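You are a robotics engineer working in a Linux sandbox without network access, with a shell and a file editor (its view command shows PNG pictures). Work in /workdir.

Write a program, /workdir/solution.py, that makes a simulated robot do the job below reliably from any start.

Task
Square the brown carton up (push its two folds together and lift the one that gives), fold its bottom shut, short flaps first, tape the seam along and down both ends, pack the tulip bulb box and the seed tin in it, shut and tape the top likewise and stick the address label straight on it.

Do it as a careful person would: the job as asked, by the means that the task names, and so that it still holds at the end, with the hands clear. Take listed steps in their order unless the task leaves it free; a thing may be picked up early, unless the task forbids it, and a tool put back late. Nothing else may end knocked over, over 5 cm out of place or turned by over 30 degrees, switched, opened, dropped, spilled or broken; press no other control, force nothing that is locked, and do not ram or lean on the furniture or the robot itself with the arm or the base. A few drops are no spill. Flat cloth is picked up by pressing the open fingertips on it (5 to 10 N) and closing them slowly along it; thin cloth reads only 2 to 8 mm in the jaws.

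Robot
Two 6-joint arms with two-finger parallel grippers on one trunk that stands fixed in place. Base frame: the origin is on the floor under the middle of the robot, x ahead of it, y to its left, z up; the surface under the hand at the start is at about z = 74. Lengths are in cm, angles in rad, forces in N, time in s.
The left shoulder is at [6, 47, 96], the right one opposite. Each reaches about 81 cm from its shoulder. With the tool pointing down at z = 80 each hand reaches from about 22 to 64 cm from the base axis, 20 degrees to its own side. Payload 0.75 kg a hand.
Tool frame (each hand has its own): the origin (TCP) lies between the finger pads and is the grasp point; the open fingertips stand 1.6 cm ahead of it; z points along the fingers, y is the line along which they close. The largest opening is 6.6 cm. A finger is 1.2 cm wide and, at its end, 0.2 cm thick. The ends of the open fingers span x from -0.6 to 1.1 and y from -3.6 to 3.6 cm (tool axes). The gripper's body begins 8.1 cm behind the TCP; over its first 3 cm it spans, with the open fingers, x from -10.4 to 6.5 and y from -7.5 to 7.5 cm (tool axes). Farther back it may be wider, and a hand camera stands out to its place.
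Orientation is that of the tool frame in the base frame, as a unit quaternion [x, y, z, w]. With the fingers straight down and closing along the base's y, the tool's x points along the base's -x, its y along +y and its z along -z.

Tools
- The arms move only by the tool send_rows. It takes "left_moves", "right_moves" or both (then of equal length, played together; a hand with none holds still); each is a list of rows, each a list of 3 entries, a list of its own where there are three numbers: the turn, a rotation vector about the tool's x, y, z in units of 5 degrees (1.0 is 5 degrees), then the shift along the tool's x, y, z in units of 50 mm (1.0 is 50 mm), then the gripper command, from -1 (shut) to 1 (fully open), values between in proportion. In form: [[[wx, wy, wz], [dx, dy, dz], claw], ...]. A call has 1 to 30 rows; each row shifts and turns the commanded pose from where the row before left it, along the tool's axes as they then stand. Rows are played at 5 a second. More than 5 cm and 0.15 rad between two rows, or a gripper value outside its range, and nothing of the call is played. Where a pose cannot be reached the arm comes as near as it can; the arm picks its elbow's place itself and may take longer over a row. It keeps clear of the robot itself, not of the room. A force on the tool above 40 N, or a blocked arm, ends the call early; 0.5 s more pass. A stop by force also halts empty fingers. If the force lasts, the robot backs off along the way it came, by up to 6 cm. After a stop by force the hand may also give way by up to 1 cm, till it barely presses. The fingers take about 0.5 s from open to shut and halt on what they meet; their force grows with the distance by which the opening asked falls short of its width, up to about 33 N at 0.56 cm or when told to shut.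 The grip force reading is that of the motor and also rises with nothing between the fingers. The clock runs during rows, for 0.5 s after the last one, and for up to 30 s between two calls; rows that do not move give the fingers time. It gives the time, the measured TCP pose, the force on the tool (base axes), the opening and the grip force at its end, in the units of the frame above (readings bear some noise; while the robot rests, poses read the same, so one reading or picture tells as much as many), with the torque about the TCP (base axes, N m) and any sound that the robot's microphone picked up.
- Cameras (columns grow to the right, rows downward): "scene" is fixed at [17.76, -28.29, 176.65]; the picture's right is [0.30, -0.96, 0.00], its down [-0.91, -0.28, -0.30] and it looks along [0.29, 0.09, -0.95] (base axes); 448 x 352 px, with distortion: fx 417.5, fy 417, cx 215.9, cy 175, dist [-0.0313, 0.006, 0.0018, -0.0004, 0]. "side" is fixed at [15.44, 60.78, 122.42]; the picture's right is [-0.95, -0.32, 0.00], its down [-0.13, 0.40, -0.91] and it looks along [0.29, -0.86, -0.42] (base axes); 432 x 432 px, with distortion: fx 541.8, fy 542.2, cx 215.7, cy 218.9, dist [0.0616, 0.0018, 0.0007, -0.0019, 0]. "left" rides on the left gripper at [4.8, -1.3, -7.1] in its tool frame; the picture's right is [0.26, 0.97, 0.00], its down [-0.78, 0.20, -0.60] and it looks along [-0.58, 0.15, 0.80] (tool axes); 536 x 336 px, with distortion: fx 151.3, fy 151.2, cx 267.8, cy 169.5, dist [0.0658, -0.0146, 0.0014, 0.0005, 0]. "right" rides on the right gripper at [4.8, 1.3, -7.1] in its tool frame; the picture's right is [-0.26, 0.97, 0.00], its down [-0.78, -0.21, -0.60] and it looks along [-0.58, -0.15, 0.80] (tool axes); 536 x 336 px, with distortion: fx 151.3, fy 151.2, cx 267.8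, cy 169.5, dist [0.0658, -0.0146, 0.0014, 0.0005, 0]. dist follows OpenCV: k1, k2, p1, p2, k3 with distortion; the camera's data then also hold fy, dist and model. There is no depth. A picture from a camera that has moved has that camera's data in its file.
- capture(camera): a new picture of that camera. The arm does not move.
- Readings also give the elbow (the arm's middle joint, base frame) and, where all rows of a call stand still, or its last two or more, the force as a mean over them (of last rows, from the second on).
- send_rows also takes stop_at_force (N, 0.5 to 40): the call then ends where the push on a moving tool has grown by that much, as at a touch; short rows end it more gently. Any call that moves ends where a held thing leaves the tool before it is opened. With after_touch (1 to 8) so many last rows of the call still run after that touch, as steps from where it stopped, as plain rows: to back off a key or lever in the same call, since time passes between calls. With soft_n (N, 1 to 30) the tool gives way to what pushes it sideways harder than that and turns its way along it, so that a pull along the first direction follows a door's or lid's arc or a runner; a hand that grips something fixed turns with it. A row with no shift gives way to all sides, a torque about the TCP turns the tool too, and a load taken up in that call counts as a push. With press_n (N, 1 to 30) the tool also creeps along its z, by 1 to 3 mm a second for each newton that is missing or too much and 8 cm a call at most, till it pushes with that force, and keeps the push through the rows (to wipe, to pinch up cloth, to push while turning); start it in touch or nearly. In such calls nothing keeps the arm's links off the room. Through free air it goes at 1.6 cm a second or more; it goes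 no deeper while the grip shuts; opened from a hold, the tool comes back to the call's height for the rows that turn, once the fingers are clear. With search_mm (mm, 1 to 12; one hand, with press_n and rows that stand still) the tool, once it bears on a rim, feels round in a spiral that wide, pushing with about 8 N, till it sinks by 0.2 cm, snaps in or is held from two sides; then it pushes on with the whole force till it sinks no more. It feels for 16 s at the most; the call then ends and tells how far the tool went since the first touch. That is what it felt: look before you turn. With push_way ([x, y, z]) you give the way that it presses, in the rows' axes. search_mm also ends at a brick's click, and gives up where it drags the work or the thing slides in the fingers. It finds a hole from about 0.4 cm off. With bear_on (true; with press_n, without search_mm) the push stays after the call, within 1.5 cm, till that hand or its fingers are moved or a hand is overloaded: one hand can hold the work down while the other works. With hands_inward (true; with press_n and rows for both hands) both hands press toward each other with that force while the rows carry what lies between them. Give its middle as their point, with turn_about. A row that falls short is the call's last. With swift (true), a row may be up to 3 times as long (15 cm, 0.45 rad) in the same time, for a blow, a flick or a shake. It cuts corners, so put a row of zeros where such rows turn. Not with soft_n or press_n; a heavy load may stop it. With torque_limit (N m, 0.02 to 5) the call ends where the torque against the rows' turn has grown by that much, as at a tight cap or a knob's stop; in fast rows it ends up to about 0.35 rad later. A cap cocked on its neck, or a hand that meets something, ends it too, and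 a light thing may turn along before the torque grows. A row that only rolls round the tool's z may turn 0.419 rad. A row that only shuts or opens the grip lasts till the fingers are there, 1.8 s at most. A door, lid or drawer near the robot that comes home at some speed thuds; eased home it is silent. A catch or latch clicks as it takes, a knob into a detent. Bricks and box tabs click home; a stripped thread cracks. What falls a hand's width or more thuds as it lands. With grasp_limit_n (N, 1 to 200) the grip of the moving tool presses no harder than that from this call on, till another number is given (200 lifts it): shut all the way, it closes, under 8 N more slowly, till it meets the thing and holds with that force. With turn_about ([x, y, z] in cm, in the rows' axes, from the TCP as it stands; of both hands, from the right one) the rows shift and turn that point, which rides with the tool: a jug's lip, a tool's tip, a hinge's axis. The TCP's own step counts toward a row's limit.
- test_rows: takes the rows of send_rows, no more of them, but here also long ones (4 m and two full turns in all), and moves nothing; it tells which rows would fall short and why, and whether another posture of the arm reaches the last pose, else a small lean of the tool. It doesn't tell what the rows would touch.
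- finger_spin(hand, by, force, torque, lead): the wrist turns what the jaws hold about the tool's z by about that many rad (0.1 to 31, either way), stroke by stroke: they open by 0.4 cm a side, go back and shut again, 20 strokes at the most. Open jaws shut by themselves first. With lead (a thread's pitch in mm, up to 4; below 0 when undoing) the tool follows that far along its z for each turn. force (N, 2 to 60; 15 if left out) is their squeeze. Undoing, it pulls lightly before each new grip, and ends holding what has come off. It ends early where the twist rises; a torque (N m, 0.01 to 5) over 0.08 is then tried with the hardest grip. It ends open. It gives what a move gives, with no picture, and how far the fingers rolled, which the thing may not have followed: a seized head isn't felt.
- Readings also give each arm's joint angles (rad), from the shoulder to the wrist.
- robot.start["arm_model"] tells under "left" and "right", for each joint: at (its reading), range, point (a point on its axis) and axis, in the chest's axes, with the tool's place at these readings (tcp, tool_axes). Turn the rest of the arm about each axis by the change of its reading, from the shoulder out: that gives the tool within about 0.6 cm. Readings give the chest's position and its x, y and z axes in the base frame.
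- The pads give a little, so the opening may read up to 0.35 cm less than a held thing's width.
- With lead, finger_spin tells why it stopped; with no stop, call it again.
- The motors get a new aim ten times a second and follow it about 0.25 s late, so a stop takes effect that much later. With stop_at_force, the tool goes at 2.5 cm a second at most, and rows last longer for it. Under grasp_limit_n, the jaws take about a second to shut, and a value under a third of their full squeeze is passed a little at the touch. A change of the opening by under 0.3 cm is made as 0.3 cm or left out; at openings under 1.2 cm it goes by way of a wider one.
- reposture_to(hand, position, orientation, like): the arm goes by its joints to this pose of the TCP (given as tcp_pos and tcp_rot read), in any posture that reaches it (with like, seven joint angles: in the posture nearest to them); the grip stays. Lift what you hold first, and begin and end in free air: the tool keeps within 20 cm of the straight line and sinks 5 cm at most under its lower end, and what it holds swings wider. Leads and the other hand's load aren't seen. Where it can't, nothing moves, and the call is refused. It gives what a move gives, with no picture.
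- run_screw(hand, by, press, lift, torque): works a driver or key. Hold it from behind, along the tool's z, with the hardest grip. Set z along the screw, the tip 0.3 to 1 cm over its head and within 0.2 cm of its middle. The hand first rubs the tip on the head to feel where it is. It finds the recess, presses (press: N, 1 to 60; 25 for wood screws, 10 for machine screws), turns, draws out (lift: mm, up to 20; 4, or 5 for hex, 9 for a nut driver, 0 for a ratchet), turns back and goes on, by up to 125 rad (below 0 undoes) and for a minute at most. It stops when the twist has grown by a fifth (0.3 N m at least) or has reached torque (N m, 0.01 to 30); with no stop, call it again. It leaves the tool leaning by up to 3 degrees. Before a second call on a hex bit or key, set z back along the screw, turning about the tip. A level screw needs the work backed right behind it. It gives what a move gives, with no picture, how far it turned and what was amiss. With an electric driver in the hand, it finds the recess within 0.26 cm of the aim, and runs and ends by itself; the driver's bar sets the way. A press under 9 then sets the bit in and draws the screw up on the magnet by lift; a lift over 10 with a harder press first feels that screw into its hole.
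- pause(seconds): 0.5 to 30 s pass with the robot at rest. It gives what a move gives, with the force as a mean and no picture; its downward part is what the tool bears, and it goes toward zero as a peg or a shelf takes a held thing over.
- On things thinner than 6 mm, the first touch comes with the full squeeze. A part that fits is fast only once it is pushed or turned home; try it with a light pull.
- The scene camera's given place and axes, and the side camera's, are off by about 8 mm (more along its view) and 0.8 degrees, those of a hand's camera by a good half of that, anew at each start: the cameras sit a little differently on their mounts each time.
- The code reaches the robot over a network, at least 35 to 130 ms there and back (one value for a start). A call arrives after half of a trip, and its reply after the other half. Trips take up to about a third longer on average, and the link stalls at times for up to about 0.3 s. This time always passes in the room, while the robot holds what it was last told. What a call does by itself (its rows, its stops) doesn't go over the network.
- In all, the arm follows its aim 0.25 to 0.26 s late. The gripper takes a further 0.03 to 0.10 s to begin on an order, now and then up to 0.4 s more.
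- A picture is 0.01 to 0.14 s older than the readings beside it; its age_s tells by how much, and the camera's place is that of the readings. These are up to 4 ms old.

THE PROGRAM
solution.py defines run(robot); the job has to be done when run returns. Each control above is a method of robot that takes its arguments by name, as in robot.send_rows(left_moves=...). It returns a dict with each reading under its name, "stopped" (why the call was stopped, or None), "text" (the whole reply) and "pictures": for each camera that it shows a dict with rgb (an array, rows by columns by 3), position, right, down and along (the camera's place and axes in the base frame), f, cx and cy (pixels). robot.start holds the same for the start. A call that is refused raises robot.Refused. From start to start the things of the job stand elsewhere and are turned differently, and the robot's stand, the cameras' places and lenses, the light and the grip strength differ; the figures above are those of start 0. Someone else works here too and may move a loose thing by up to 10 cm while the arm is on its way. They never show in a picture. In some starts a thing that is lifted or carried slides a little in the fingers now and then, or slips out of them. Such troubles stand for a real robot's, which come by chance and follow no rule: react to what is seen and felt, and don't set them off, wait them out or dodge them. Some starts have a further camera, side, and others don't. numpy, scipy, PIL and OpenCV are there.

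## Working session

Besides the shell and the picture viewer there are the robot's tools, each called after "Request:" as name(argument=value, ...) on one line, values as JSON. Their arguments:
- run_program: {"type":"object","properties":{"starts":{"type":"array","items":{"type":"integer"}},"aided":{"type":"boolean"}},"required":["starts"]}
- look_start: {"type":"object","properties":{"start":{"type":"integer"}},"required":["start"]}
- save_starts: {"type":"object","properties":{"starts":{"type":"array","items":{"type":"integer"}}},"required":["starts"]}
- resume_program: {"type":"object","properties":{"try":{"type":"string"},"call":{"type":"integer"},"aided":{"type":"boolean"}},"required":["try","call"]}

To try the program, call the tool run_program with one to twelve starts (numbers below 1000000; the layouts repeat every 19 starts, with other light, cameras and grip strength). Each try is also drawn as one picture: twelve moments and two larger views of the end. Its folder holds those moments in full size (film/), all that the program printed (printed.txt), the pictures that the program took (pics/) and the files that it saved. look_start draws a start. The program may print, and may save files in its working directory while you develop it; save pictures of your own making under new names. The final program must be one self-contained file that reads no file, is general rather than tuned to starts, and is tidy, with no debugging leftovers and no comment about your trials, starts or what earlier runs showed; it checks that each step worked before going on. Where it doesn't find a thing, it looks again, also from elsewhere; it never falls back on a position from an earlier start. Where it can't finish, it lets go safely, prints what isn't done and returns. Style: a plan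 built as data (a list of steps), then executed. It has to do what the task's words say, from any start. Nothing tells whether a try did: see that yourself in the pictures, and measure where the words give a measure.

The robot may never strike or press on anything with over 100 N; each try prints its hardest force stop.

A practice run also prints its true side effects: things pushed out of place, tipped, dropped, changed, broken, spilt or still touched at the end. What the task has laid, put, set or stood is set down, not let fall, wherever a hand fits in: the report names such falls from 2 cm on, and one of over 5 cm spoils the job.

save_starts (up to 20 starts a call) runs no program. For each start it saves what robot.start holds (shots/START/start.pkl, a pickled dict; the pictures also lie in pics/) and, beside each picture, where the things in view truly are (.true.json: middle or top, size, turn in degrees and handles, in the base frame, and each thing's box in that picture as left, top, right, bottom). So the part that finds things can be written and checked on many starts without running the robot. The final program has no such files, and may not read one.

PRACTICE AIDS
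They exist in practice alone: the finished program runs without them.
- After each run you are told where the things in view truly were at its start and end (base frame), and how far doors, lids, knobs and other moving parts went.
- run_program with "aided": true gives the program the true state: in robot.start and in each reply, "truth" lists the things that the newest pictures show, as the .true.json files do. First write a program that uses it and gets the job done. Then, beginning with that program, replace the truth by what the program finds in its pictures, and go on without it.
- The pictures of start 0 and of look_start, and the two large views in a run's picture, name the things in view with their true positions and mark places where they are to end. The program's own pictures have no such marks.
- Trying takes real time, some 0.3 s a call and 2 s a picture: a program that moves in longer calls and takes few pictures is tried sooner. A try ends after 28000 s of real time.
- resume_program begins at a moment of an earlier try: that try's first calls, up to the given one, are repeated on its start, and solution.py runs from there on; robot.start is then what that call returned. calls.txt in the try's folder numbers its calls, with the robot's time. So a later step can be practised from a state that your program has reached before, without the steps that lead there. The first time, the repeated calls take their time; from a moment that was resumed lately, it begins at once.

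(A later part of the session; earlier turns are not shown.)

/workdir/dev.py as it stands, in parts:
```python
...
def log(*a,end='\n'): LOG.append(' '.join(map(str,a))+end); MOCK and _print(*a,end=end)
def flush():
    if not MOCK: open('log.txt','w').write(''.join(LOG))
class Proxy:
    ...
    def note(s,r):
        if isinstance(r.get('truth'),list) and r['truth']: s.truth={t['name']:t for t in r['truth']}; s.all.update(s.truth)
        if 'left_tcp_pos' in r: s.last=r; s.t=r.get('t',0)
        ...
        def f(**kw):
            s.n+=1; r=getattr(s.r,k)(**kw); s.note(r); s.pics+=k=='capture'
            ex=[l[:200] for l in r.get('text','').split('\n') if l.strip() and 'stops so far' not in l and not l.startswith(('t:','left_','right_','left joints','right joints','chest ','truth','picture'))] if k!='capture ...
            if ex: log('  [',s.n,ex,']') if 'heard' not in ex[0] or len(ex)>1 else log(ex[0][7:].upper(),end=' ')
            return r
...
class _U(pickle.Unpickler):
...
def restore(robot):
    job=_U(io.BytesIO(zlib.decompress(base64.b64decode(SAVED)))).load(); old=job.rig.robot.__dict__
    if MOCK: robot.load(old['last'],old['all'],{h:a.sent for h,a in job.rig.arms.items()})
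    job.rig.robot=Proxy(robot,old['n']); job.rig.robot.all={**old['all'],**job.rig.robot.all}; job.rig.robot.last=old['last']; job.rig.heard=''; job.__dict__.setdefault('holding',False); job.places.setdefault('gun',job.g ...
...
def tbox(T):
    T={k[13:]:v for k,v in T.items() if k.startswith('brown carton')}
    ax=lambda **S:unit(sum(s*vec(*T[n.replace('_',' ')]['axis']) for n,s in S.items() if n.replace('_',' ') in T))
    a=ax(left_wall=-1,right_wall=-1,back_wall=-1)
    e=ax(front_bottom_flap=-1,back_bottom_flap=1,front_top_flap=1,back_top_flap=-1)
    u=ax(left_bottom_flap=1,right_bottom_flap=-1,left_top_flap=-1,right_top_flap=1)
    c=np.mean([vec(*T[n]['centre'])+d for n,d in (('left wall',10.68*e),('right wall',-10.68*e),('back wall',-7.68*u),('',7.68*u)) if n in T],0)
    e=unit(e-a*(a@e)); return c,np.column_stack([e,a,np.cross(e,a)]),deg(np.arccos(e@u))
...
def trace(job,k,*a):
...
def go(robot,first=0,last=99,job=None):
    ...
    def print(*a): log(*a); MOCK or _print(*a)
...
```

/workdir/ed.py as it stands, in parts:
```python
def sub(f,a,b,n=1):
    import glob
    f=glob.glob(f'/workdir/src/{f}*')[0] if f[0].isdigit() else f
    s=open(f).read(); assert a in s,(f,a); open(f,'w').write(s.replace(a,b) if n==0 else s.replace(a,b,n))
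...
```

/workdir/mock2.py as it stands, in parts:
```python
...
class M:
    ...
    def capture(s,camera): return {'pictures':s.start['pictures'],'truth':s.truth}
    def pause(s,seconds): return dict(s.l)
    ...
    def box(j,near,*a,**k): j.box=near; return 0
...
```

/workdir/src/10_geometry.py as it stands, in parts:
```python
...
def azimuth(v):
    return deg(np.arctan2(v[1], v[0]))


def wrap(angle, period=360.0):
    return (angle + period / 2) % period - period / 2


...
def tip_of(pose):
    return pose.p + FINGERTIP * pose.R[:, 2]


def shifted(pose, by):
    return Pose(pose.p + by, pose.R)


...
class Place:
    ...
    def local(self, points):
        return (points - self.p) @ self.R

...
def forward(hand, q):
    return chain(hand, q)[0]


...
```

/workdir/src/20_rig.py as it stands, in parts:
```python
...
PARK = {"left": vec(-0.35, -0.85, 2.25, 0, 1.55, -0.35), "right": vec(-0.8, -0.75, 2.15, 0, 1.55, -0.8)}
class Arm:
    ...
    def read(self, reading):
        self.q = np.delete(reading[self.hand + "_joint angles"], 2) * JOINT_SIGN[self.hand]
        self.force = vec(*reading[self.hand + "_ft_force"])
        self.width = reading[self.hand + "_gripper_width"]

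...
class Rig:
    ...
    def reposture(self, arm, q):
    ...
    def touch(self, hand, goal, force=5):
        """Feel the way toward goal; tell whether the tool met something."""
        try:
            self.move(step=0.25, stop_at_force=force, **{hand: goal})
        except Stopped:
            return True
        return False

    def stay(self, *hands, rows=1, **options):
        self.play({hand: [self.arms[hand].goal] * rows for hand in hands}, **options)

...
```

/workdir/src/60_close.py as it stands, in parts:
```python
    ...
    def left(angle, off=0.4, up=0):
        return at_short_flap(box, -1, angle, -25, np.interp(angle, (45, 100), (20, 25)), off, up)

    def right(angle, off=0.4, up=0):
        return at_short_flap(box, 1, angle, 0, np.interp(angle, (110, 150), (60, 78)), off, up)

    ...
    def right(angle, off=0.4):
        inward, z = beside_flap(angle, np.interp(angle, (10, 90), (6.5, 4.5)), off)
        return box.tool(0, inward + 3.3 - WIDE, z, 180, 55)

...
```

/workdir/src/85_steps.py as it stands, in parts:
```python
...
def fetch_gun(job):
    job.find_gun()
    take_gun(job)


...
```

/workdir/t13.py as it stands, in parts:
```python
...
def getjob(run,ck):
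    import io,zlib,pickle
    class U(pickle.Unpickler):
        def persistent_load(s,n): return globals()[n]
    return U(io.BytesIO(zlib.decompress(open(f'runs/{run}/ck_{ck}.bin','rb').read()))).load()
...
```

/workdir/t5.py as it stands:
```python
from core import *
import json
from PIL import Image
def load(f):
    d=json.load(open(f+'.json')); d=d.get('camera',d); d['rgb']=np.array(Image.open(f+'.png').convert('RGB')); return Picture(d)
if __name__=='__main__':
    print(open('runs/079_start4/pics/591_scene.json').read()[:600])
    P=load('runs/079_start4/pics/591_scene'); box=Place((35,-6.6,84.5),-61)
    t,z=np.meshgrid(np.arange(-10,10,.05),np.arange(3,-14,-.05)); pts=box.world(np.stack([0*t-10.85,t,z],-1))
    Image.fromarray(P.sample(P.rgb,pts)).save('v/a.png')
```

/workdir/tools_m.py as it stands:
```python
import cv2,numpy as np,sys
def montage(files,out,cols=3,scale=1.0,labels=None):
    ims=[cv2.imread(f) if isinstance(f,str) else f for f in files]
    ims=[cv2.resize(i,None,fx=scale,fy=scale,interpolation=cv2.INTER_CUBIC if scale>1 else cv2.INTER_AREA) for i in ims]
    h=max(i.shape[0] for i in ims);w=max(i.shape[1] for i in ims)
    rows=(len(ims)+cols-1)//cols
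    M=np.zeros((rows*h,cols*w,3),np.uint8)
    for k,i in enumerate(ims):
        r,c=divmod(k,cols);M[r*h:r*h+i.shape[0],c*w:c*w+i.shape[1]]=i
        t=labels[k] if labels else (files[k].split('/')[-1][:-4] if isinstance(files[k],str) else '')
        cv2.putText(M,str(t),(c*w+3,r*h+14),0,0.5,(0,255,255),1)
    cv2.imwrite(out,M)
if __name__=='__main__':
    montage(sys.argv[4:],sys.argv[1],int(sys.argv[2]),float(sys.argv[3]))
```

```bash
cd /workdir && cat dev.py mk.py e.py e1.py lg.sh ed.py; ./lg.sh 089_start0 10 12 | cut -c1-260 | head -120
```

```text
# ---------------- development harness (not part of the final program)
import warnings; warnings.simplefilter("ignore")
import os,pickle,base64,zlib,time,traceback,io
np.set_printoptions(suppress=True,precision=2,linewidth=200)
_print=print
MOCK=bool(os.environ.get('MOCK')); TRACE=set(); LOG=[]
def log(*a,end='\n'): LOG.append(' '.join(map(str,a))+end); MOCK and _print(*a,end=end)
def flush():
    if not MOCK: open('log.txt','w').write(''.join(LOG))
class Proxy:
    def __init__(s,robot,n=0): s.r=robot; s.n=n; s.start=robot.start; s.Refused=robot.Refused; s.truth={}; s.all={}; s.t=0; s.pics=0; s.note(robot.start)
    def note(s,r):
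        if isinstance(r.get('truth'),list) and r['truth']: s.truth={t['name']:t for t in r['truth']}; s.all.update(s.truth)
        if 'left_tcp_pos' in r: s.last=r; s.t=r.get('t',0)
    def __getattr__(s,k):
        if k.startswith('__') or k=='r': raise AttributeError(k)
        def f(**kw):
            s.n+=1; r=getattr(s.r,k)(**kw); s.note(r); s.pics+=k=='capture'
            ex=[l[:200] for l in r.get('text','').split('\n') if l.strip() and 'stops so far' not in l and not l.startswith(('t:','left_','right_','left joints','right joints','chest ','truth','picture'))] if k!='capture' else []
            if ex: log('  [',s.n,ex,']') if 'heard' not in ex[0] or len(ex)>1 else log(ex[0][7:].upper(),end=' ')
            return r
        return f
    def __getstate__(s): return {'n':s.n,'all':s.all,'last':{k:v for k,v in s.last.items() if k!='pictures'}}
Eyes.__getstate__=lambda s:{**s.__dict__,'latest':{}}
class _P(pickle.Pickler):
    def persistent_id(s,o):
        if isinstance(o,type) and globals().get(o.__name__) is o and o.__module__==__name__: return o.__name__
class _U(pickle.Unpickler):
    def persistent_load(s,n): return globals()[n]
def ck(job,name):
    if not MOCK: f=io.BytesIO(); _P(f).dump(job); open(f'ck_{name}.bin','wb').write(zlib.compress(f.getvalue()))
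    log(f'== {name} call {job.rig.robot.n} t {job.rig.robot.t:.0f}'); flush()
def restore(robot):
    job=_U(io.BytesIO(zlib.decompress(base64.b64decode(SAVED)))).load(); old=job.rig.robot.__dict__
    if MOCK: robot.load(old['last'],old['all'],{h:a.sent for h,a in job.rig.arms.items()})
    job.rig.robot=Proxy(robot,old['n']); job.rig.robot.all={**old['all'],**job.rig.robot.all}; job.rig.robot.last=old['last']; job.rig.heard=''; job.__dict__.setdefault('holding',False); job.places.setdefault('gun',job.gun); return job
def show(job,*hands,tag=''):
    for h in hands:
        a=job.rig.arms[h]; p,t=a.pose,a.target
        log(f' {tag}{h[0]} tip',tip_of(t).round(1),'err',(tip_of(p)-tip_of(t)).round(2),deg(rotvec(p.R@t.R.T)).round(1),'F',a.force.round(0),'w',a.width)
def tbox(T):
    T={k[13:]:v for k,v in T.items() if k.startswith('brown carton')}
    ax=lambda **S:unit(sum(s*vec(*T[n.replace('_',' ')]['axis']) for n,s in S.items() if n.replace('_',' ') in T))
    a=ax(left_wall=-1,right_wall=-1,back_wall=-1)
    e=ax(front_bottom_flap=-1,back_bottom_flap=1,front_top_flap=1,back_top_flap=-1)
    u=ax(left_bottom_flap=1,right_bottom_flap=-1,left_top_flap=-1,right_top_flap=1)
    c=np.mean([vec(*T[n]['centre'])+d for n,d in (('left wall',10.68*e),('right wall',-10.68*e),('back wall',-7.68*u),('',7.68*u)) if n in T],0)
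    e=unit(e-a*(a@e)); return c,np.column_stack([e,a,np.cross(e,a)]),deg(np.arccos(e@u))
def describe(T):
    s=' '.join(f"{n[13:].replace(' wall','W').replace(' bottom flap','B').replace(' top flap','T')}={t['now']:.0f}" for n,t in sorted(T.items()) if "now" in t and (abs(t["now"])>2.5 or "wall" in n) and n[13:] not in ("back wall","right wall"))
    try: c,R,th=tbox(T); s+=f" c={c.round(1)} yaw={wrap(azimuth(R[:,0])+90,180)-90:.0f} ez={R[2,0]:.2f} a={R[:,1].round(2)}"
    except Exception: pass
    return s
def state(job,*cams,tag=''):
    r=job.rig.robot; T={}
    for c in cams or ('scene',): r.truth={}; r.capture(camera=c); T.update(r.truth)
    r.truth=T; log('   ',tag,describe(T)); return T
def gun_pose(job,cam='right'):
    r=job.rig.robot
    if cam: r.capture(camera=cam)
    g=r.all['red tape gun']; P=job.rig.right.pose; h=vec(*g['handles'][0]); d=vec(*g['centre'])-h
    w=unit(np.cross(d,P.R[:,1])); u=turn(w,-deg(np.arctan2(1.8,9.35)))@unit(d); G=np.column_stack([u,np.cross(w,u),w]); return Pose(P.R.T@(h-P.p),P.R.T@G)
pl=lambda p:f"({p.p[0]:.1f},{p.p[1]:.1f},{p.yaw:.0f})"
def report(job,name,place,extras,match,picture):
    r=job.rig.robot; T=r.truth; s=f"   see {name} {pl(place) if place else ''} {np.round(extras,1) if len(extras) else ''} m={match:.2f} #{r.n}"
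    try:
        if name=='held': h=gun_pose(job,None); s+=f" true {deg(np.arctan2(h.R[0,0],h.R[2,0])):.1f} {(h.R.T@h.p).round(1)} roller err {(held_pose(*extras).p+held_pose(*extras).R@ROLLER-h.p-h.R@ROLLER).round(1)}"
        elif 'carton' in name:
            s+=' | '+describe(T); w=T['brown carton']
            if name[0]=='l': s+=f" front err {(place.at(LONG)-w['centre'])[:2].round(1)} {wrap(place.yaw-w['yaw'],90):.1f}"
            else: l=place.local(vec(*w['centre'])); s+=f" wall {l.round(1)} {wrap(place.yaw-w['yaw'],180):.1f}"
        else:
            t=T[{'label':'address label','tape gun':'red tape gun'}.get(name,name)]; c=t['handles'][0] if name=='tape gun' else t['centre']
            s+=f" err {(place.p-c)[:2].round(1)} {wrap(place.yaw-t['yaw'],90):.0f}"
    except Exception as e: pass
    log(s)
Job.report=report
def trace(job,k,*a):
    arm=job.rig.right; box=job.box; r=job.rig.robot
    if k=='places': log('   places',{n:pl(p) for n,p in job.places.items()},'from',pl(job.flat),'leaflet',[(pl(b.place),b.half.round()) for b in job.leaflet[:1]]); return
    if k in('misfit','floor','az','pinch'): log('  ',k,*[np.round(x,1 if k!='misfit' else 0) for x in a]); return
    if MOCK: return
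    if k=='hands': show(job,*HANDS); return
    aided=bool(r.all) and k in TRACE
    if k=='roller':
        f=lambda P:box.local(P.p+P.R@arm.lever).round(1); s=''
        if aided: h=gun_pose(job); P=arm.pose; G=box.R.T@P.R@h.R; s=f"true {box.local(P.p+P.R@(h.p+h.R@ROLLER)).round(1)} lean {deg(np.arctan2(G[0,0],-G[2,0])):.0f}"
        log('  ',f(arm.target),f(arm.pose),(box.R.T@arm.force).round(),arm.width,s); return
    if k=='item': show(job,'left')
    if not aided: return
    if k in('box','tube'): show(job,*HANDS); state(job,'scene')
    if k=='label': r.capture(camera='scene'); l=r.all['address label']; log('   label',box.local(vec(*l['centre'])).round(1),round(wrap(l['yaw']+90-box.yaw)),l['tilt'],l['foot_top_z'])
    if k=='item': r.capture(camera='left'); t=r.all[a[0].name]; log('    item',t['centre'],t['yaw'],t['tilt'],box and box.local(vec(*t['centre'])).round(1))
    if k=='gun': r.capture(camera='right'); g=r.all['red tape gun']; log('  gun',g['handles'][0],g['yaw'],g['tilt'],g['foot_top_z']); show(job,'right')
Job.trace=trace

def go(robot,first=0,last=99,job=None):
    global print
    job=job or (restore(robot) if 'SAVED' in globals() else Job(Proxy(robot))); globals()['JOB']=job
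    if MOCK: robot.job=job
    def print(*a): log(*a); MOCK or _print(*a)
    try:
        for i,step in list(enumerate(PLAN))[first:last]:
            log('##',i,step.what)
            if MOCK: robot.step=i
            if not carry_out(job,step): print('GAVE UP at',i); break
            ck(job,str(i+1))
    except Exception as e:
        if MOCK: raise
        print('CRASH',repr(e)[:200]); log(traceback.format_exc())
    flush(); return job
# mk.py EXP [N... | RUN:CK] : build solution.py from src/*.py + dev.py + EXP; dry-run it
import sys,glob,base64,subprocess,os
s=''.join(open(f).read() for f in sorted(glob.glob('src/[0-8]*.py')))+open('dev.py').read(); a=sys.argv[2:]
if a and ':' in a[0]:
    r,c=a[0].split(':'); d=(glob.glob(f'runs/{r}') or glob.glob(f'runs/{int(r):03d}_*'))[0]
    s+=f"SAVED={base64.b64encode(open(f'{d}/ck_{c}.bin','rb').read())!r}\n"
    print(os.path.basename(d),[l for l in open(d+'/log.txt') if f'== {c} ' in l][-1:]); a=[str(int(d.split('start')[-1])%19)]
open('solution.py','w').write(s+open(sys.argv[1]).read())
if a: subprocess.run(['python3','mock2.py',*a])
TRACE={'tube','box','gun','label'}
def run(robot):
    go(robot)
TRACE={'box','gun','label','item'}
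def run(robot):
    job=restore(robot); job.holding=True
    go(robot,10,job=job)
#!/bin/bash
# lg.sh RUNDIR first [last] : log of steps first..last
awk -v a="$2" -v b="${3:-99}" '/## [0-9]+ /{match($0,/## [0-9]+/); n=substr($0,RSTART+3,RLENGTH-3)+0} n>=a&&n<=b' runs/$1*/log.txt | sed 's/brown carton//; s/  */ /g; s/; the commanded pose.*//' | awk '$0!=p{print}{p=$0}' | cut -c1-${W:-190}
def sub(f,a,b,n=1):
    import glob
    f=glob.glob(f'/workdir/src/{f}*')[0] if f[0].isdigit() else f
    s=open(f).read(); assert a in s,(f,a); open(f,'w').write(s.replace(a,b) if n==0 else s.replace(a,b,n))
def func(f,name,new):
    """replace a top-level def (or method, if name starts with spaces)"""
    import glob,re
    f=glob.glob(f'/workdir/src/{f}*')[0]; s=open(f).read(); ind=name[:len(name)-len(name.lstrip())]
    m=re.search(r'^'+ind+r'def '+name.strip()+r'\(.*\n(?:(?:'+ind+r'[ \t].*)?\n)*',s,re.M); assert m,name
    old=m.group(0); tail=old[len(old.rstrip('\n')):]
    open(f,'w').write(s[:m.start()]+(new.strip('\n')+tail if new else '')+s[m.end():])
## 10 take the tape gun
 see tape gun (41.4,-61.4,-5) m=0.71 #253
 [ 259 ['stopped in row 7 (right hand): the held thing left the tool
Trouble with 'take the tape gun': stopped in row 7 (right hand): the held thing left the tool
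 see tape gun (39.7,-61.3,-6) m=0.73 #263
 see held [39.6 0. 0.2 0.2 1.3 -0.8] m=0.48 #273 true 40.1 [-0.4 -0.2 -0.1] roller err [-0. -0. 0.6]
== 11 call 273 t 453
## 11 tape the bottom
 [-12.6 -0. -5.1] [-12.5 0.1 -5.2] [-5. 6. -2.] 2.18 
 [-10.1 -0. -5.1] [-6.6 1.5 -4.3] [-10. 6. -2.] 2.18 
 [-10.1 -0.9 -3.5] [-5.4 0.9 -2.7] [-4. 2. -7.] 2.22 
 [-10.1 -1.4 -1.5] [-5.2 0.6 -0.5] [-4. 1. -7.] 2.22 
 [-11.5 -1.8 -0.3] [-8.4 -0.7 0.2] [ 3. -4. -8.] 2.18 
 [-11.5 -1.4 1.7] [-10.5 -1.1 2. ] [ 4. -6. -8.] 2.18 
 [-9.3 -0.7 1.7] [-8.3 -0.5 1.9] [-6. 7. 0.] 2.18 
 [-9. -0.4 1.4] [-9.5 -2. 0.4] [-2. 3. -3.] 2.18 
 [-6. 0.8 1.4] [-6.8 -0.9 0.3] [-5. 7. -1.] 2.18 
 [-3.1 1.3 1.4] [-5.7 -0.7 0.7] [-6. 7. 2.] 2.18 
 [-0.2 1.7 1.4] [-3.3 -0.8 0.3] [-11. 6. -0.] 2.3 
 [2.6 2. 1.4] [5.2 0.4 0.3] [-3. 1. 3.] 2.42 
 [5.5 1.8 1.4] [ 7.9 -0.3 -0.4] [-5. 2. 9.] 2.46 
 [8.4 2. 1.4] [17.1 -1.8 -4.1] [-3. -4. -7.] 2.18 
 [13.1 2. 1.4] [13.9 2.6 2.4] [-4. -4. -5.] 2.18 
 [13.3 0.4 -3.2] [13.5 1.4 -0.8] [-5. -2. 2.] 2.18 
 [12.1 -0.4 -3.2] [11.3 0.1 -0.8] [3. 2. 6.] 2.18 
 [12.1 -0.4 -3.9] [11.2 0.1 -1.1] [4. 1. 8.] 2.18 
 [12.1 -0.5 -4.6] [11.3 0.1 -1.3] [ 4. 1. 10.] 2.18 
 [12.1 -0.5 -5.3] [ 9. 0.8 -2. ] [ 5. 4. -6.] 2.18 
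 [12.1 -1. -5.3] [ 8. 0.4 -1.5] [ 3. 5. -4.] 2.18 
 [12.1 -1.3 -5.3] [ 7. 0.2 -1.4] [ 2. 5. -3.] 2.18 
 [12.1 -1.4 -5.3] [ 6. 0.1 -1.5] [ 3. 5. -3.] 2.18 
== 12 call 311 t 520
## 12 put the tape gun back
 gun [51.1, -62.7, 98.7] -6.0 55 [76.7, 105.3]
 r tip [ 52.8 -62.4 98.6] err [ 0. 0.09 -0.11] [ 0.1 0.1 -0. ] F [-1. 0. -1.] w 2.18
 gun [41.2, -62.0, 76.9] -6.0 0 [74.0, 79.8]
 r tip [ 42.1 -61.4 76. ] err [ 0.83 -0.4 0.87] [-0.2 -1.3 -0.5] F [-7. 2. 10.] w 2.18
 see tape gun (42.7,-61.9,-4) m=0.61 #322
 see standing carton (49.9,-64.0,-111) [ 0.2 90. 90. 90. 90. 0.4 -0. ] m=0.11 #322 | backB=53 frontB=53 leftB=89 leftW=87 c=[ 55.9 -75.7 86.6] yaw=-21 ez=0.00 a=[ 0. 0. -1.]
 see standing carton (40.5,-39.5,-59) [ 0. 90. 90. 90. 90. 0. 0.] m=0.06 #328 | backB=53 frontB=53 leftB=89 leftW=87 c=[ 55.9 -75.7 86.6] yaw=-21 ez=0.00 a=[ 0. 0. -1.] wall [ 43.3 -12. -5.2
 see standing carton (41.8,-67.4,-33) [-0.1 90. 90. 90. 90. 0. 0. ] m=0.06 #332 | backB=53 frontB=53 leftB=89 leftW=87 c=[ 55.9 -75.7 86.6] yaw=-21 ez=0.00 a=[ 0. 0. -1.] wall [17.6 -6.8 -5.
Trouble with 'put the tape gun back': the standing carton is not to be seen
GAVE UP at 12
```

```bash
cd /workdir && cat sv.py fv.py; python3 - <<'E'
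from PIL import Image
im=Image.open('runs/089_start0/film.png'); print(im.size)
ims=[Image.open(f'runs/089_start0/film/{n}') for n in ('09_413s.png','10_503s.png','11_559s.png')]
print(ims[0].size)
w,h=ims[0].size
o=Image.new('RGB',(w*3,h))
for i,m in enumerate(ims): o.paste(m,(i*w,0))
o.save('v/a.png')
E
sed -n 268,315p runs/089_start0/calls.txt | cut -c1-110
```

```text
# sv.py RUN cols scale [filter regex] [first:last] -> v/a.png
import sys,glob,re
from tools_m import *
r=glob.glob(f'runs/{int(sys.argv[1]):03d}_*')[0]
F=[f for f in sorted(glob.glob(r+'/pics/*.png')) if '/000_' not in f and re.search(sys.argv[4] if len(sys.argv)>4 else '',f.split('/')[-1])]
if len(sys.argv)>5: F=eval('F['+sys.argv[5]+']')
print(len(F)); montage(F,'v/a.png',int(sys.argv[2]),float(sys.argv[3]))
# fv.py RUN slice [x0 y0 x1 y1] [scale] : film frames -> v/a.png
import sys,glob
from PIL import Image,ImageDraw
r=glob.glob(f'runs/{int(sys.argv[1]):03d}_*')[0]; F=eval('sorted(glob.glob(r+"/film/*.png"))['+sys.argv[2]+']')
b=tuple(map(int,sys.argv[3:7])) if len(sys.argv)>6 else (150,60,520,330); k=float(sys.argv[7]) if len(sys.argv)>7 else 1
w,h=int((b[2]-b[0])*k),int((b[3]-b[1])*k); n=min(4,len(F)); im=Image.new('RGB',(w*n,h*((len(F)+n-1)//n)))
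for i,f in enumerate(F):
    t=Image.open(f).crop(b).resize((w,h),Image.LANCZOS); ImageDraw.Draw(t).text((2,2),f.split('/')[-1],fill='yellow'); im.paste(t,(w*(i%n),h*(i//n)))
im.save('v/a.png')
(1280, 1000)
(640, 400)
268 442.4 s send_rows
269 444.3 s send_rows
270 449.1 s send_rows
271 453.3 s send_rows
272 453.3 s capture
273 453.4 s capture
274 460.6 s send_rows
275 461.3 s send_rows
276 462.3 s send_rows
277 463.2 s send_rows
278 465.0 s send_rows
279 466.8 s send_rows
280 467.9 s send_rows
281 469.1 s send_rows
282 470.3 s send_rows
283 471.4 s send_rows
284 472.8 s send_rows
285 473.8 s send_rows
286 474.7 s send_rows
287 476.6 s send_rows
288 477.6 s send_rows
289 478.5 s send_rows
290 479.5 s send_rows
291 480.7 s send_rows
292 481.8 s send_rows
293 483.8 s send_rows
294 485.8 s send_rows
295 488.1 s send_rows
296 490.5 s send_rows
297 493.0 s send_rows
298 495.2 s send_rows
299 499.6 s send_rows
300 502.8 s send_rows
301 504.0 s send_rows
302 504.8 s send_rows
303 505.7 s send_rows
304 508.1 s send_rows
305 509.3 s send_rows
306 510.2 s send_rows
307 511.2 s send_rows
308 513.0 s send_rows
309 515.1 s send_rows
310 519.1 s send_rows
311 520.1 s send_rows
312 525.2 s send_rows
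313 526.2 s send_rows
314 527.2 s send_rows
315 527.2 s capture
```

View /workdir/v/a.png

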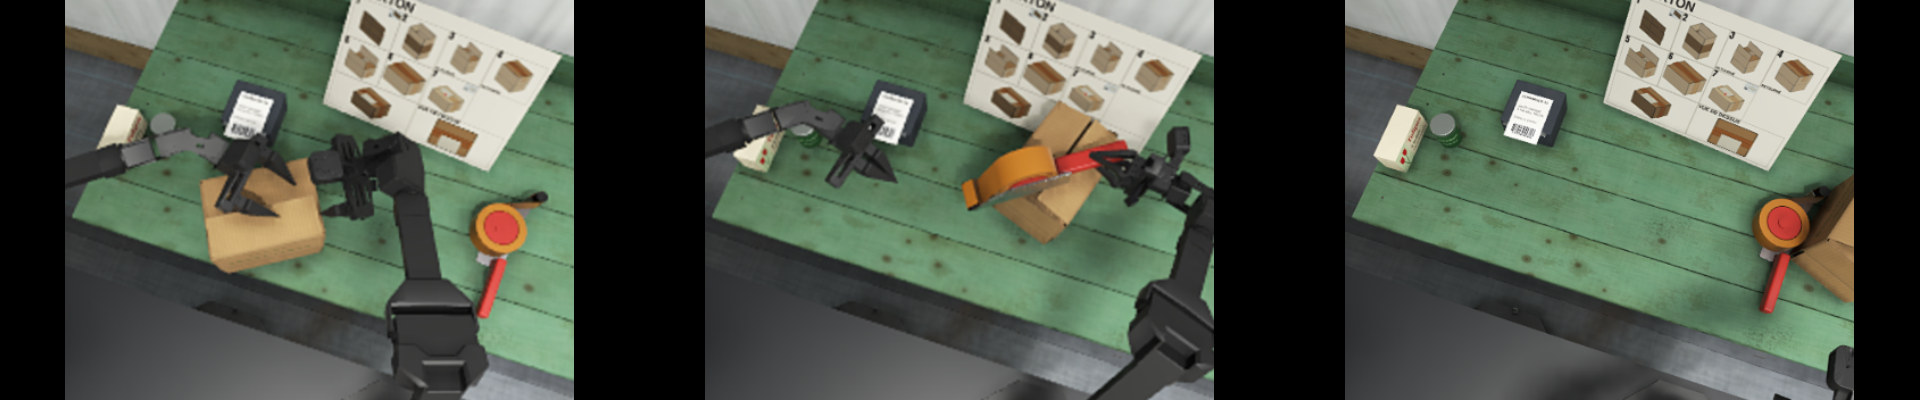

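```bash
cd /workdir && python3 - <<'E'
from ed import *
sub('dev.py',"log('  ',f(arm.target),f(arm.pose),(box.R.T@arm.force).round(),arm.width,s); return","""log('  ',f(arm.target),f(arm.pose),(box.R.T@arm.force).round(),arm.width,s)
        if 'slide' in TRACE:
            L=job.rig.left; r.truth={}; r.capture(camera='scene'); T=r.truth; s=''
            try: c,R,th=tbox(T); s=f"box {box.local(c).round(1)} yaw {wrap(azimuth(R[:,0])-box.yaw,180):.0f} ez {R[2,0]:.2f} "+' '.join(f"{n[13]}{n.split()[-2][0].upper()}{t['now']:.0f}" for n,t in sorted(T.items()) if 'flap' in n and 'now' in t)
            except Exception: pass
            log('        L',box.local(tip_of(L.pose)).round(1),(box.R.T@L.force).round(),s)
            job.rolls=getattr(job,'rolls',0)+1
            if job.rolls==globals().get('ROLLS'): raise KeyError('enough')
        return""")
E
cat > e1.py <<'E'
TRACE={'slide'}; ROLLS=9
def run(robot):
    job=restore(robot); job.holding=True
    job.trace('roller')
    go(robot,11,12,job=job)
E
python3 mk.py e1.py 089_start0:11 | tail; ./lg.sh 087_start0 9 9; ./lg.sh 073_start4 0 99 | head -5; cat src/40_things.py
```

```text
0 calls 35 rows 210 1s {}
089_start0 ['== 11 call 273 t 453\n']
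## 9 fold the bottom's long flaps
 l tip [32.1 1. 93.7] err [ 0.05 -0.17 0.15] [ 0.4 -0.2 -0.2] F [ 3. -3. -2.] w 0.0
 r tip [ 36.9 -13.6 89.6] err [-0.06 0.05 -0.14] [ 0.5 -0.1 -0.7] F [0. 3. 4.] w 4.1
 leftB=92 leftW=88 rightB=88 c=[ 38.8 -12.8 86.6] yaw=-61 ez=0.00 a=[ 0. 0. -1.]
 l tip [42. -6.3 91.6] err [-0.35 -0.12 0.3 ] [ 0.7 0.3 -0.2] F [-3. 2. 17.] w 6.59
 r tip [ 40.7 -20.6 103.6] err [-0.12 0.09 0.15] [ 0.6 -0.1 0.2] F [ 1. 1. -3.] w 1.79
 backB=90 leftB=90 leftW=88 rightB=90 c=[ 38.6 -12.9 86.6] yaw=-59 ez=0.00 a=[ 0. 0. -1.]
 l tip [42. -6.3 91.6] err [-0.73 -0.38 0.24] [ 1. 0.1 -0.9] F [-2. 0. 16.] w 6.59
 r tip [ 39.4 -12.2 92.2] err [0.1 0. 0.16] [-1.1 -1.2 0. ] F [ 1. 5. 23.] w 6.55
 backB=90 backT=-3 frontB=90 frontT=4 leftB=90 leftW=88 rightB=90 c=[ 38.2 -13.1 86.6] yaw=-59 ez=0.00 a=[ 0. 0. -1.]
 see standing carton (38.2,-13.0,-59) [ 1.2 90. 90. 90. 90. -0. 0.8] m=0.50 #252 | backB=90 backT=-3 frontB=90 frontT=4 leftB=90 leftW=88 rightB=90 c=[ 38.2 -13.1 86.6] yaw=-59 ez=0.00 a=[ 0
== 10 call 252 t 415


# ---------------------------------------------------------------- the things' measures and shapes

CARD, FLAP = 0.35, 7.5
LONG, WIDE, HIGH = 10.68, 7.68, 5.15  # from the carton's middle to its walls' and long flaps' creases
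FLAT = 2 * (LONG + WIDE)  # from fold to fold of the flat carton
ON_FLAPS, ON_BOTTOM = TABLE + 2 * HIGH + FLAP - 0.05, TABLE + 2 * HIGH + 0.1  # heights of the upper creases
ROLLER, ROLLER_RADIUS = vec(23.45, -3.27, 0), 1.25  # in the gun's frame, from the handle's middle
NOSE, GUN_LEVEL = 24.0, TABLE + 2.9
GUN_HEFT = vec(45, 4, 0)
PINCH = 0.6  # how far ahead of the TCP a handle pivots
LABEL, LABEL_LEVEL = (11.4, 7.6), TABLE + 7.5

Item = namedtuple("Item", "name length width height oblong weight tilt")
TULIPS = Item("tulip bulb box", 13.0, 5.2, 7.0, True, 1.5, 5)
TIN = Item("seed tin", 5.5, 5.5, 7.5, False, 1.0, 0)


def both_ways(half):
    return -half, half


def tube_shape(angle):
    """The lying carton, from its left fold, with its side walls raised by angle."""
    s, z = 2 * WIDE * cos(angle), 2 * WIDE * abs(sin(angle))
    ends, width = vec(0.22, 2 * LONG - 0.22), both_ways(HIGH + FLAP + 0.1)
    return [("card", np.vstack([cuboid(ends, width, (0, CARD)), cuboid(ends + s, width, z + 1.5 * CARD)]))]


def box_shape(level, shear=0, near=0, far=0, left=0, right=0, *sway):
    """The standing carton, from the middle of its upper creases, with its flaps bent in by these angles."""
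    def walls(z):
        return cuboid(both_ways(LONG + CARD / 2), both_ways(WIDE + CARD / 2), z)

    def flap(out, half, reach, z, angle):
        crease = np.outer(both_ways(half), np.cross(Z, out)) + (reach + CARD / 2) * out + z * Z
        return np.vstack([crease, crease + FLAP * (cos(angle) * Z - sin(angle) * out)])

    parts = [walls((-2 * HIGH, 0))]
    if level == ON_FLAPS:
        parts.append(np.vstack([walls(-2 * HIGH), walls(TABLE - level) + (*sway, 0)]))
    if near < 80:
        parts += [flap(-Y, LONG - 0.2, WIDE, 0, near), flap(Y, LONG - 0.2, WIDE, 0, far)]
    if left < 30:
        parts += [flap(-X, WIDE - 0.3, LONG, -0.4, left), flap(X, WIDE - 0.3, LONG, -0.4, right)]
    parts = [("card", part) for part in parts] + [("lit card", walls(CARD / 2))] * int(near >= 80)
    return [(shade, part + np.outer(part[:, 1] * sin(shear), X)) for shade, part in parts]


def item_shape(item):
    if item.oblong:
        return [("pale", cuboid(both_ways(item.length / 2), both_ways(item.width / 2), (0, item.height)))]
    return [("metal", drum(0, 0, item.height, item.width / 2))]


def label_shape():
    return [("paper", cuboid(both_ways(LABEL[0] / 2), both_ways(LABEL[1] / 2), 0))]


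def feeder_shape():
    """The label, and the feeder's top on three sides of it."""
    rims = ((6.2, 8.5), (-6, 6)), ((-3, 8), (4.3, 6)), ((-3, 8), (-6, -4.3))
    return label_shape() + [("grey", cuboid(s, t, 0)) for s, t in rims]


def gun_shape():
    return [("red", cuboid((-6, 6), (-1.2, 1.2), (-1.7, 1.7))), ("red", drum(12.4, 2.5, 2.5, 3.8)),
            ("card", drum(12.4, 2.5, (-2.4, 2.4), 5.5))]


class Block:
    """A level box that stands for a thing in the way."""

    def __init__(self, place, s, t, z):
        low, high = vec(s, t, z).T
        self.place, self.half = place.moved(*(low + high) / 2), (high - low) / 2

    def distance(self, points, level=False):
        return (np.abs(self.place.local(points)) - self.half)[..., :2 if level else 3].max(-1)


def item_block(item, place):
    return Block(place, both_ways(item.length / 2), both_ways(item.width / 2), (0, item.height))


def feeder_blocks(label):
    return [Block(label, (-3.3, 8.6), (-6.2, 6.2), (-9, 0)), Block(label, (-5.7, 0), (-3.8, 3.8), (-3, 0))]


def gun_blocks(gun):
    return [Block(gun, s, t, (-4, 2.9)) for s, t in (((-6, 6), (-1.2, 1.2)), ((5, 18), (-3, 8)), ((18, 24.7), (-4.5, 3)))]


ORIGIN = Place((0, 0, 0), 0)
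STAND = Block(ORIGIN, (-40, STAND_FRONT), (-90, 90), (0, STAND_TOP))awk: fatal: cannot open file `runs/073_start4*/log.txt' for reading: No such file or directory
```

Request:
resume_program(try="089_start0", call=273, aided=true)

```text
start 0: the program ran to its end; ended at 467 s after 8 calls; force stops 0; side effects: none; picture: runs/090_start0/film.png
truly, at the start (base frame, cm): brown carton middle [43.0, -22.6, 74.2], turned -95.0 degrees; tulip bulb box middle [40.0, 0.0, 77.5], turned 1.0 degrees; brown carton inside top [38.6, -22.2, 81.8], turned -95.0 degrees; seed tin middle [44.1, 11.4, 77.7], turned -57.0 degrees; address label middle [60.1, -1.1, 81.5], turned -90.0 degrees; brown carton back wall middle [41.8, -37.5, 75.1], turned to 178.0 degrees (shut 90.0, open 0.0); brown carton back bottom flap middle [32.9, -36.8, 75.1], turned to 0.0 degrees (shut 90.0, open 0.0); brown carton back top flap middle [50.7, -38.2, 75.1], turned to 0.0 degrees (shut 90.0, open 0.0); brown carton left bottom flap middle [34.8, -18.9, 74.8], turned to 0.0 degrees (shut 90.0, open 0.0); label feeder middle [62.7, -1.1, 77.7], turned -90.0 degrees; brown carton front bottom flap middle [34.2, -21.8, 74.2], turned to 0.0 degrees (shut 90.0, open 0.0); brown carton left wall middle [43.3, -19.6, 74.8], turned to 2.0 degrees (shut 90.0, open 0.0); brown carton front top flap middle [51.9, -23.3, 74.2], turned to 0.0 degrees (shut 90.0, open 0.0); brown carton left top flap middle [51.7, -20.3, 74.8], turned to 0.0 degrees (shut 90.0, open 0.0); red tape gun middle [49.5, -60.9, 76.9], turned -7.0 degrees
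truly, at the end (base frame, cm): brown carton middle [32.2, -16.3, 86.6], turned -59.0 degrees; tulip bulb box middle [48.0, 25.8, 77.5], turned 1.0 degrees; brown carton inside top [38.8, -12.4, 91.1], turned -59.0 degrees; seed tin middle [52.8, 16.6, 77.7], turned -56.0 degrees; address label middle [60.1, -1.1, 81.5], turned -90.0 degrees; red tape gun middle [44.5, -73.6, 76.9], turned -3.0 degrees
truly, parts that move: brown carton back wall turns from 90 (shut) to 0 (open) degrees: 178 at the start, 91.7 to 178 on the way, 91.7 at the end; brown carton back bottom flap turns from 90 (shut) to 0 (open) degrees: 0 at the start, 0 to 89.8 on the way, 53.1 at the end; brown carton back top flap turns from 90 (shut) to 0 (open) degrees: 0 at the start, -1.4 to 0.1 on the way, 0.1 at the end; brown carton left bottom flap turns from 90 (shut) to 0 (open) degrees: 0 at the start, 0 to 90 on the way, 88.4 at the end; brown carton front bottom flap turns from 90 (shut) to 0 (open) degrees: 0 at the start, 0 to 90.3 on the way, 52.4 at the end; brown carton left wall turns from 90 (shut) to 0 (open) degrees: 2 at the start, 2 to 88.3 on the way, 88.3 at the end; brown carton front top flap turns from 90 (shut) to 0 (open) degrees: 0 at the start, 0 to 3.3 on the way, 1.5 at the end; brown carton left top flap turns from 90 (shut) to 0 (open) degrees: 0 at the start, 0 to 0 on the way, -0 at the end
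Trouble with 'tape the bottom': the right hand fell short
GAVE UP at 11
```

```bash
cd /workdir && cat runs/090*/log.txt | sed 's/  */ /g' | head -24
```

```text
 [18.4 -4.2 3. ] [18.4 -4.6 2.4] [ 2. 4. -0.] 2.18 
 L [5. 1.7 1.4] [ 0. -1. 5.] box [-0. 0.6 -5.2] yaw 0 ez 0.00 bB90 bT-1 fB90 fT3 lB90 lT-0 rB90 rT0
## 11 tape the bottom
 [ 275 ['right hand out of reach, approached as far as the arm can: row 2 (row 2: joint 5 at its end (1 is at the shoulder); short by 1.4 cm and 0.07 rad)'] ]
Trouble with 'tape the bottom': the right hand fell short
GAVE UP at 11
```

```bash
cd /workdir && grep -h "stopped in" runs/08*/log.txt | sed 's/^ *\[ [0-9]* //' | sed 's/row [0-9]*/row N/' | sort | uniq -c | cut -c1-260; python3 - <<'E'
import sys
sys.argv=['x']
exec(open('t13.py').read().split("if __name__")[0]) if 0 else None
E
cat t13.py | head -30; cat core.py
```

```text
      1 Trouble with 'push the folds together and lift one': stopped in row N (left hand): the arm was blocked; the commanded pose is now the measured one
      1 Trouble with 'square the carton up': stopped in row N (left hand): the force on the tool passed its limit at 40 N (the readings are from after the stop); the commanded pose is now the measured one
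      1 Trouble with 'square the carton up': stopped in row N (left hand): the force on the tool passed its limit at 45 N (the readings are from after the stop); the commanded pose is now the measured one
      1 Trouble with 'square the carton up': stopped in row N (left hand): the force on the tool passed its limit at 48 N (the readings are from after the stop); the commanded pose is now the measured one
      1 Trouble with 'square the carton up': stopped in row N (left hand): the force on the tool passed its limit at 50 N (the readings are from after the stop); the commanded pose is now the measured one
      1 Trouble with 'square the carton up': stopped in row N (right hand): the force on the tool passed its limit at 46 N (the readings are from after the stop); the commanded pose is now the measured one
      1 Trouble with 'square the carton up': stopped in row N (right hand): the force on the tool passed its limit at 55 N (the readings are from after the stop); the commanded pose is now the measured one
      1 Trouble with 'stand the seed tin out of the way': stopped in row N (left hand): the held thing left the tool; the commanded pose is now the measured one
      1 Trouble with 'take the tape gun': stopped in row N (right hand): the held thing left the tool; the commanded pose is now the measured one
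      1 Trouble with 'tape the bottom': stopped in row N (right hand): the held thing left the tool; the commanded pose is now the measured one
      7 ["stopped in row N (left hand): the force on the tool changed by as much as was asked; the commanded pose now lies on the row's line, as far along as the tool got"] ]
      9 ["stopped in row N (right hand): the force on the tool changed by as much as was asked; the commanded pose now lies on the row's line, as far along as the tool got"] ]
      1 ['stopped in row N (left hand): the arm was blocked; the commanded pose is now the measured one'] ]
      1 ['stopped in row N (left hand): the force on the tool passed its limit at 40 N (the readings are from after the stop); the commanded pose is now the measured one'] ]
      1 ['stopped in row N (left hand): the force on the tool passed its limit at 48 N (the readings are from after the stop); the commanded pose is now the measured one'] ]
      1 ['stopped in row N (left hand): the force on the tool passed its limit at 50 N (the readings are from after the stop); the commanded pose is now the measured one'] ]
      1 ['stopped in row N (left hand): the held thing left the tool; the commanded pose is now the measured one'] ]
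      2 ['stopped in row N (right hand): the held thing left the tool; the commanded pose is now the measured one'] ]
      1 ['stops so far: 1, the hardest at 45 N', 'stopped in row N (left hand): the force on the tool passed its limit at 45 N (the readings are from after the stop); the commanded pose is now the measured one'] ]
      1 ['stops so far: 1, the hardest at 46 N', 'stopped in row N (right hand): the force on the tool passed its limit at 46 N (the readings are from after the stop); the commanded pose is now the measured one'] ]
      1 ['stops so far: 2, the hardest at 55 N', 'stopped in row N (right hand): the force on the tool passed its limit at 55 N (the readings are from after the stop); the commanded pose is now the measured one'] ]
from t7 import *
from t5 import load
import glob,sys
def getjob(run,ck):
    import io,zlib,pickle
    class U(pickle.Unpickler):
        def persistent_load(s,n): return globals()[n]
    return U(io.BytesIO(zlib.decompress(open(f'runs/{run}/ck_{ck}.bin','rb').read()))).load()
def scenes(run):
    j=getjob(run,1); out=[]
    for f in sorted(glob.glob(f'runs/{run}/pics/*scene.png')):
        P=load(f[:-4]); P.nudge(j.eyes.scene_error); P.name=f.split('/')[-1]; out.append(P)
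    return out
def sheet_of(ims,cols):
    w,h=ims[0].size; M=Image.new('RGB',(w*cols,h*((len(ims)+cols-1)//cols)))
    for i,t in enumerate(ims): M.paste(t,(w*(i%cols),h*(i//cols)))
    M.save('v/a.png')
if __name__=='__main__':
    ims=[]
    for run in ('081_start4','081_start0'):
        P=scenes(run)[3]; print(P.name)
        for a,sp in ((2,1),(28,12)):
            g=search(P,tube_shape(a),TABLE,range(-135,-39,5)); p,x,m=locate([P],tube_shape,g,[a],(3,3,10,sp)); print(pl(g),pl(p),x,m); ims.append(draw(P,[put(p,tube_shape(*x))],2).crop((200,150,800,650)))
    sheet_of(ims,2)
import glob as _g
exec(''.join(open(f).read() for f in sorted(_g.glob('/workdir/src/[0-8]*.py')))+open('/workdir/dev.py').read())
```

```bash
cd /workdir && cat > t16.py <<'E'
from t13 import *
for run,c in (('087_start0',10),('089_start0',11),('087_start7',10),('088_start7',11),('087_start0',11),('087_start7',11)):
    try: j=getjob(run,c)
    except Exception as e: print(run,c,'-'); continue
    L=j.rig.left; b=j.box
    print(run,c,'tip',b.local(tip_of(L.pose)).round(2),'target',b.local(tip_of(L.target)).round(2),'sent',b.local(tip_of(L.sent)).round(2),'read',b.local(tip_of(forward('left',L.q))).round(2),L.force,L.push)
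E
python3 t16.py
```

```text
087_start0 10 tip [4.88 1.73 0.83] target [4.96 1.07 0.4 ] sent [ 3.98  1.86 -3.83] read [5.03 1.6  0.95] [-1.4  0.8 26. ] [  0.   0. -12.]
089_start0 11 tip [4.98 1.74 1.36] target [4.96 1.07 0.4 ] sent [ 3.98  1.86 -3.83] read [5.13 1.61 1.49] [-0.9 -0.8  5. ] [  0.   0. -12.]
087_start7 10 tip [4.87 1.46 0.82] target [5.21 0.66 0.4 ] sent [ 3.46  0.05 -5.19] read [ 4.5  -0.32 -0.56] [-1.2  1.4 26.3] [  0.   0. -12.]
088_start7 11 -
087_start0 11 -
087_start7 11 -
```

```bash
cd /workdir && cat > e1.py <<'E'
TRACE={'slide'}
def run(robot):
    job=restore(robot); job.holding=True; rig=job.rig
    def L(tag): log(tag,job.box.local(tip_of(rig.left.pose)).round(2),rig.left.force)
    L('start')
    log(rig.touch('right',shifted(rig.right.target,-3*Z),0.5)); L('touch')
    rig.stay('right',rows=3); L('after')
    log(rig.touch('right',shifted(rig.right.target,3*Z),0.5)); L('touch')
    rig.stay('right',rows=3); L('after')
    rig.reposture(rig.right,PARK['right']); L('reposture')
    rig.stay('right',rows=3); L('after')
    rig.note(rig.robot.pause(seconds=0.5),()); L('pause')
    try: fetch_gun(job)
    except Trouble as t: log(t)
    L('gun'); rig.stay('right',rows=3); L('after')
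    flush()
E
python3 mk.py e1.py 087_start0:10 | tail -3
```

```text
0 calls 14 rows 98 0s {}
087_start0 ['== 10 call 252 t 415\n']
```

Request:
resume_program(try="087_start0", call=252, aided=true)

```text
start 0: the program ran to its end; ended at 447 s after 18 calls; force stops 0; side effects: order carton back bottom is still touched; order carton front bottom is still touched; order gun is still touched; picture: runs/091_start0/film.png
truly, at the start (base frame, cm): brown carton middle [43.0, -22.6, 74.2], turned -95.0 degrees; tulip bulb box middle [40.0, 0.0, 77.5], turned 1.0 degrees; brown carton inside top [38.6, -22.2, 81.8], turned -95.0 degrees; seed tin middle [44.1, 11.4, 77.7], turned -57.0 degrees; address label middle [60.1, -1.1, 81.5], turned -90.0 degrees; brown carton back wall middle [41.8, -37.5, 75.1], turned to 178.0 degrees (shut 90.0, open 0.0); brown carton back bottom flap middle [32.9, -36.8, 75.1], turned to 0.0 degrees (shut 90.0, open 0.0); brown carton back top flap middle [50.7, -38.2, 75.1], turned to 0.0 degrees (shut 90.0, open 0.0); brown carton left bottom flap middle [34.8, -18.9, 74.8], turned to 0.0 degrees (shut 90.0, open 0.0); label feeder middle [62.7, -1.1, 77.7], turned -90.0 degrees; brown carton front bottom flap middle [34.2, -21.8, 74.2], turned to 0.0 degrees (shut 90.0, open 0.0); brown carton left wall middle [43.3, -19.6, 74.8], turned to 2.0 degrees (shut 90.0, open 0.0); brown carton front top flap middle [51.9, -23.3, 74.2], turned to 0.0 degrees (shut 90.0, open 0.0); brown carton left top flap middle [51.7, -20.3, 74.8], turned to 0.0 degrees (shut 90.0, open 0.0); red tape gun middle [49.5, -60.9, 76.9], turned -7.0 degrees
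truly, at the end (base frame, cm): brown carton middle [32.1, -16.3, 86.6], turned -59.0 degrees; tulip bulb box middle [48.0, 25.8, 77.5], turned 1.0 degrees; brown carton inside top [38.7, -12.4, 91.1], turned -59.0 degrees; seed tin middle [52.8, 16.6, 77.7], turned -56.0 degrees; address label middle [60.1, -1.1, 81.5], turned -90.0 degrees; brown carton right bottom flap middle [42.4, -18.4, 91.4], turned to 89.3 degrees (shut 90.0, open 0.0); brown carton back bottom flap middle [42.3, -10.8, 92.6], turned to 77.1 degrees (shut 90.0, open 0.0); brown carton front bottom flap middle [35.3, -14.4, 92.2], turned to 82.4 degrees (shut 90.0, open 0.0); brown carton right wall middle [44.3, -21.8, 86.6], turned to 88.1 degrees (shut 90.0, open 0.0); brown carton back wall middle [45.5, -8.8, 86.6], turned to 91.9 degrees (shut 90.0, open 0.0); brown carton left bottom flap middle [35.2, -6.8, 91.4], turned to 89.4 degrees (shut 90.0, open 0.0); red tape gun middle [41.5, -29.4, 109.6], turned 88.0 degrees; brown carton left wall middle [33.3, -3.4, 86.6], turned to 88.1 degrees (shut 90.0, open 0.0); brown carton back top flap middle [45.6, -8.8, 77.8], turned to -0.6 degrees (shut 90.0, open 0.0); brown carton front top flap middle [32.2, -16.2, 77.8], turned to 2.5 degrees (shut 90.0, open 0.0); brown carton left top flap middle [33.3, -3.4, 78.2], turned to -0.0 degrees (shut 90.0, open 0.0)
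truly, parts that move: brown carton back wall turns from 90 (shut) to 0 (open) degrees: 178 at the start, 91.9 to 178 on the way, 91.9 at the end; brown carton back bottom flap turns from 90 (shut) to 0 (open) degrees: 0 at the start, 0 to 89.8 on the way, 77.1 at the end; brown carton back top flap turns from 90 (shut) to 0 (open) degrees: 0 at the start, -1.4 to 0 on the way, -0.6 at the end; brown carton left bottom flap turns from 90 (shut) to 0 (open) degrees: 0 at the start, 0 to 90 on the way, 89.4 at the end; brown carton front bottom flap turns from 90 (shut) to 0 (open) degrees: 0 at the start, 0 to 90.3 on the way, 82.4 at the end; brown carton left wall turns from 90 (shut) to 0 (open) degrees: 2 at the start, 2 to 88.1 on the way, 88.1 at the end; brown carton front top flap turns from 90 (shut) to 0 (open) degrees: 0 at the start, 0 to 3.3 on the way, 2.5 at the end; brown carton left top flap turns from 90 (shut) to 0 (open) degrees: 0 at the start, 0 to 0 on the way, -0 at the end
```

```bash
cd /workdir && cat runs/091*/log.txt | sed 's/  */ /g' | head -24
```

```text
start [4.88 1.73 0.83] [-1.4 0.8 26. ]
 [ 253 ["stopped in row 5 (right hand): the force on the tool changed by as much as was asked; the commanded pose now lies on the row's line, as far along as the tool got"] ]
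True
touch [4.97 1.74 1.32] [ 0.5 -1. 3.8]
after [4.97 1.74 1.32] [0. 0.7 4.7]
 [ 255 ["stopped in row 2 (right hand): the force on the tool changed by as much as was asked; the commanded pose now lies on the row's line, as far along as the tool got"] ]
True
touch [5.08 1.76 1.67] [-1.4 0.8 3.5]
after [5.08 1.76 1.67] [-0.9 1.7 2.1]
reposture [5.08 1.76 1.67] [-0.8 1.2 3. ]
after [5.08 1.76 1.67] [0.1 1.1 2.8]
pause [5.08 1.76 1.67] [0.3 0.7 3.4]
 see tape gun (41.4,-61.4,-5) m=0.72 #260
 see held [37.2 0. 0.2 0.3 1.4 -0.8] m=0.40 #269 true 38.1 [-0.4 -0.1 0.2] roller err [-0.1 0.1 0.5]
gun [5.1 1.76 1.75] [-0.6 -0.4 3.3]
after [5.1 1.76 1.75] [-0.4 -0.3 5.1]
```

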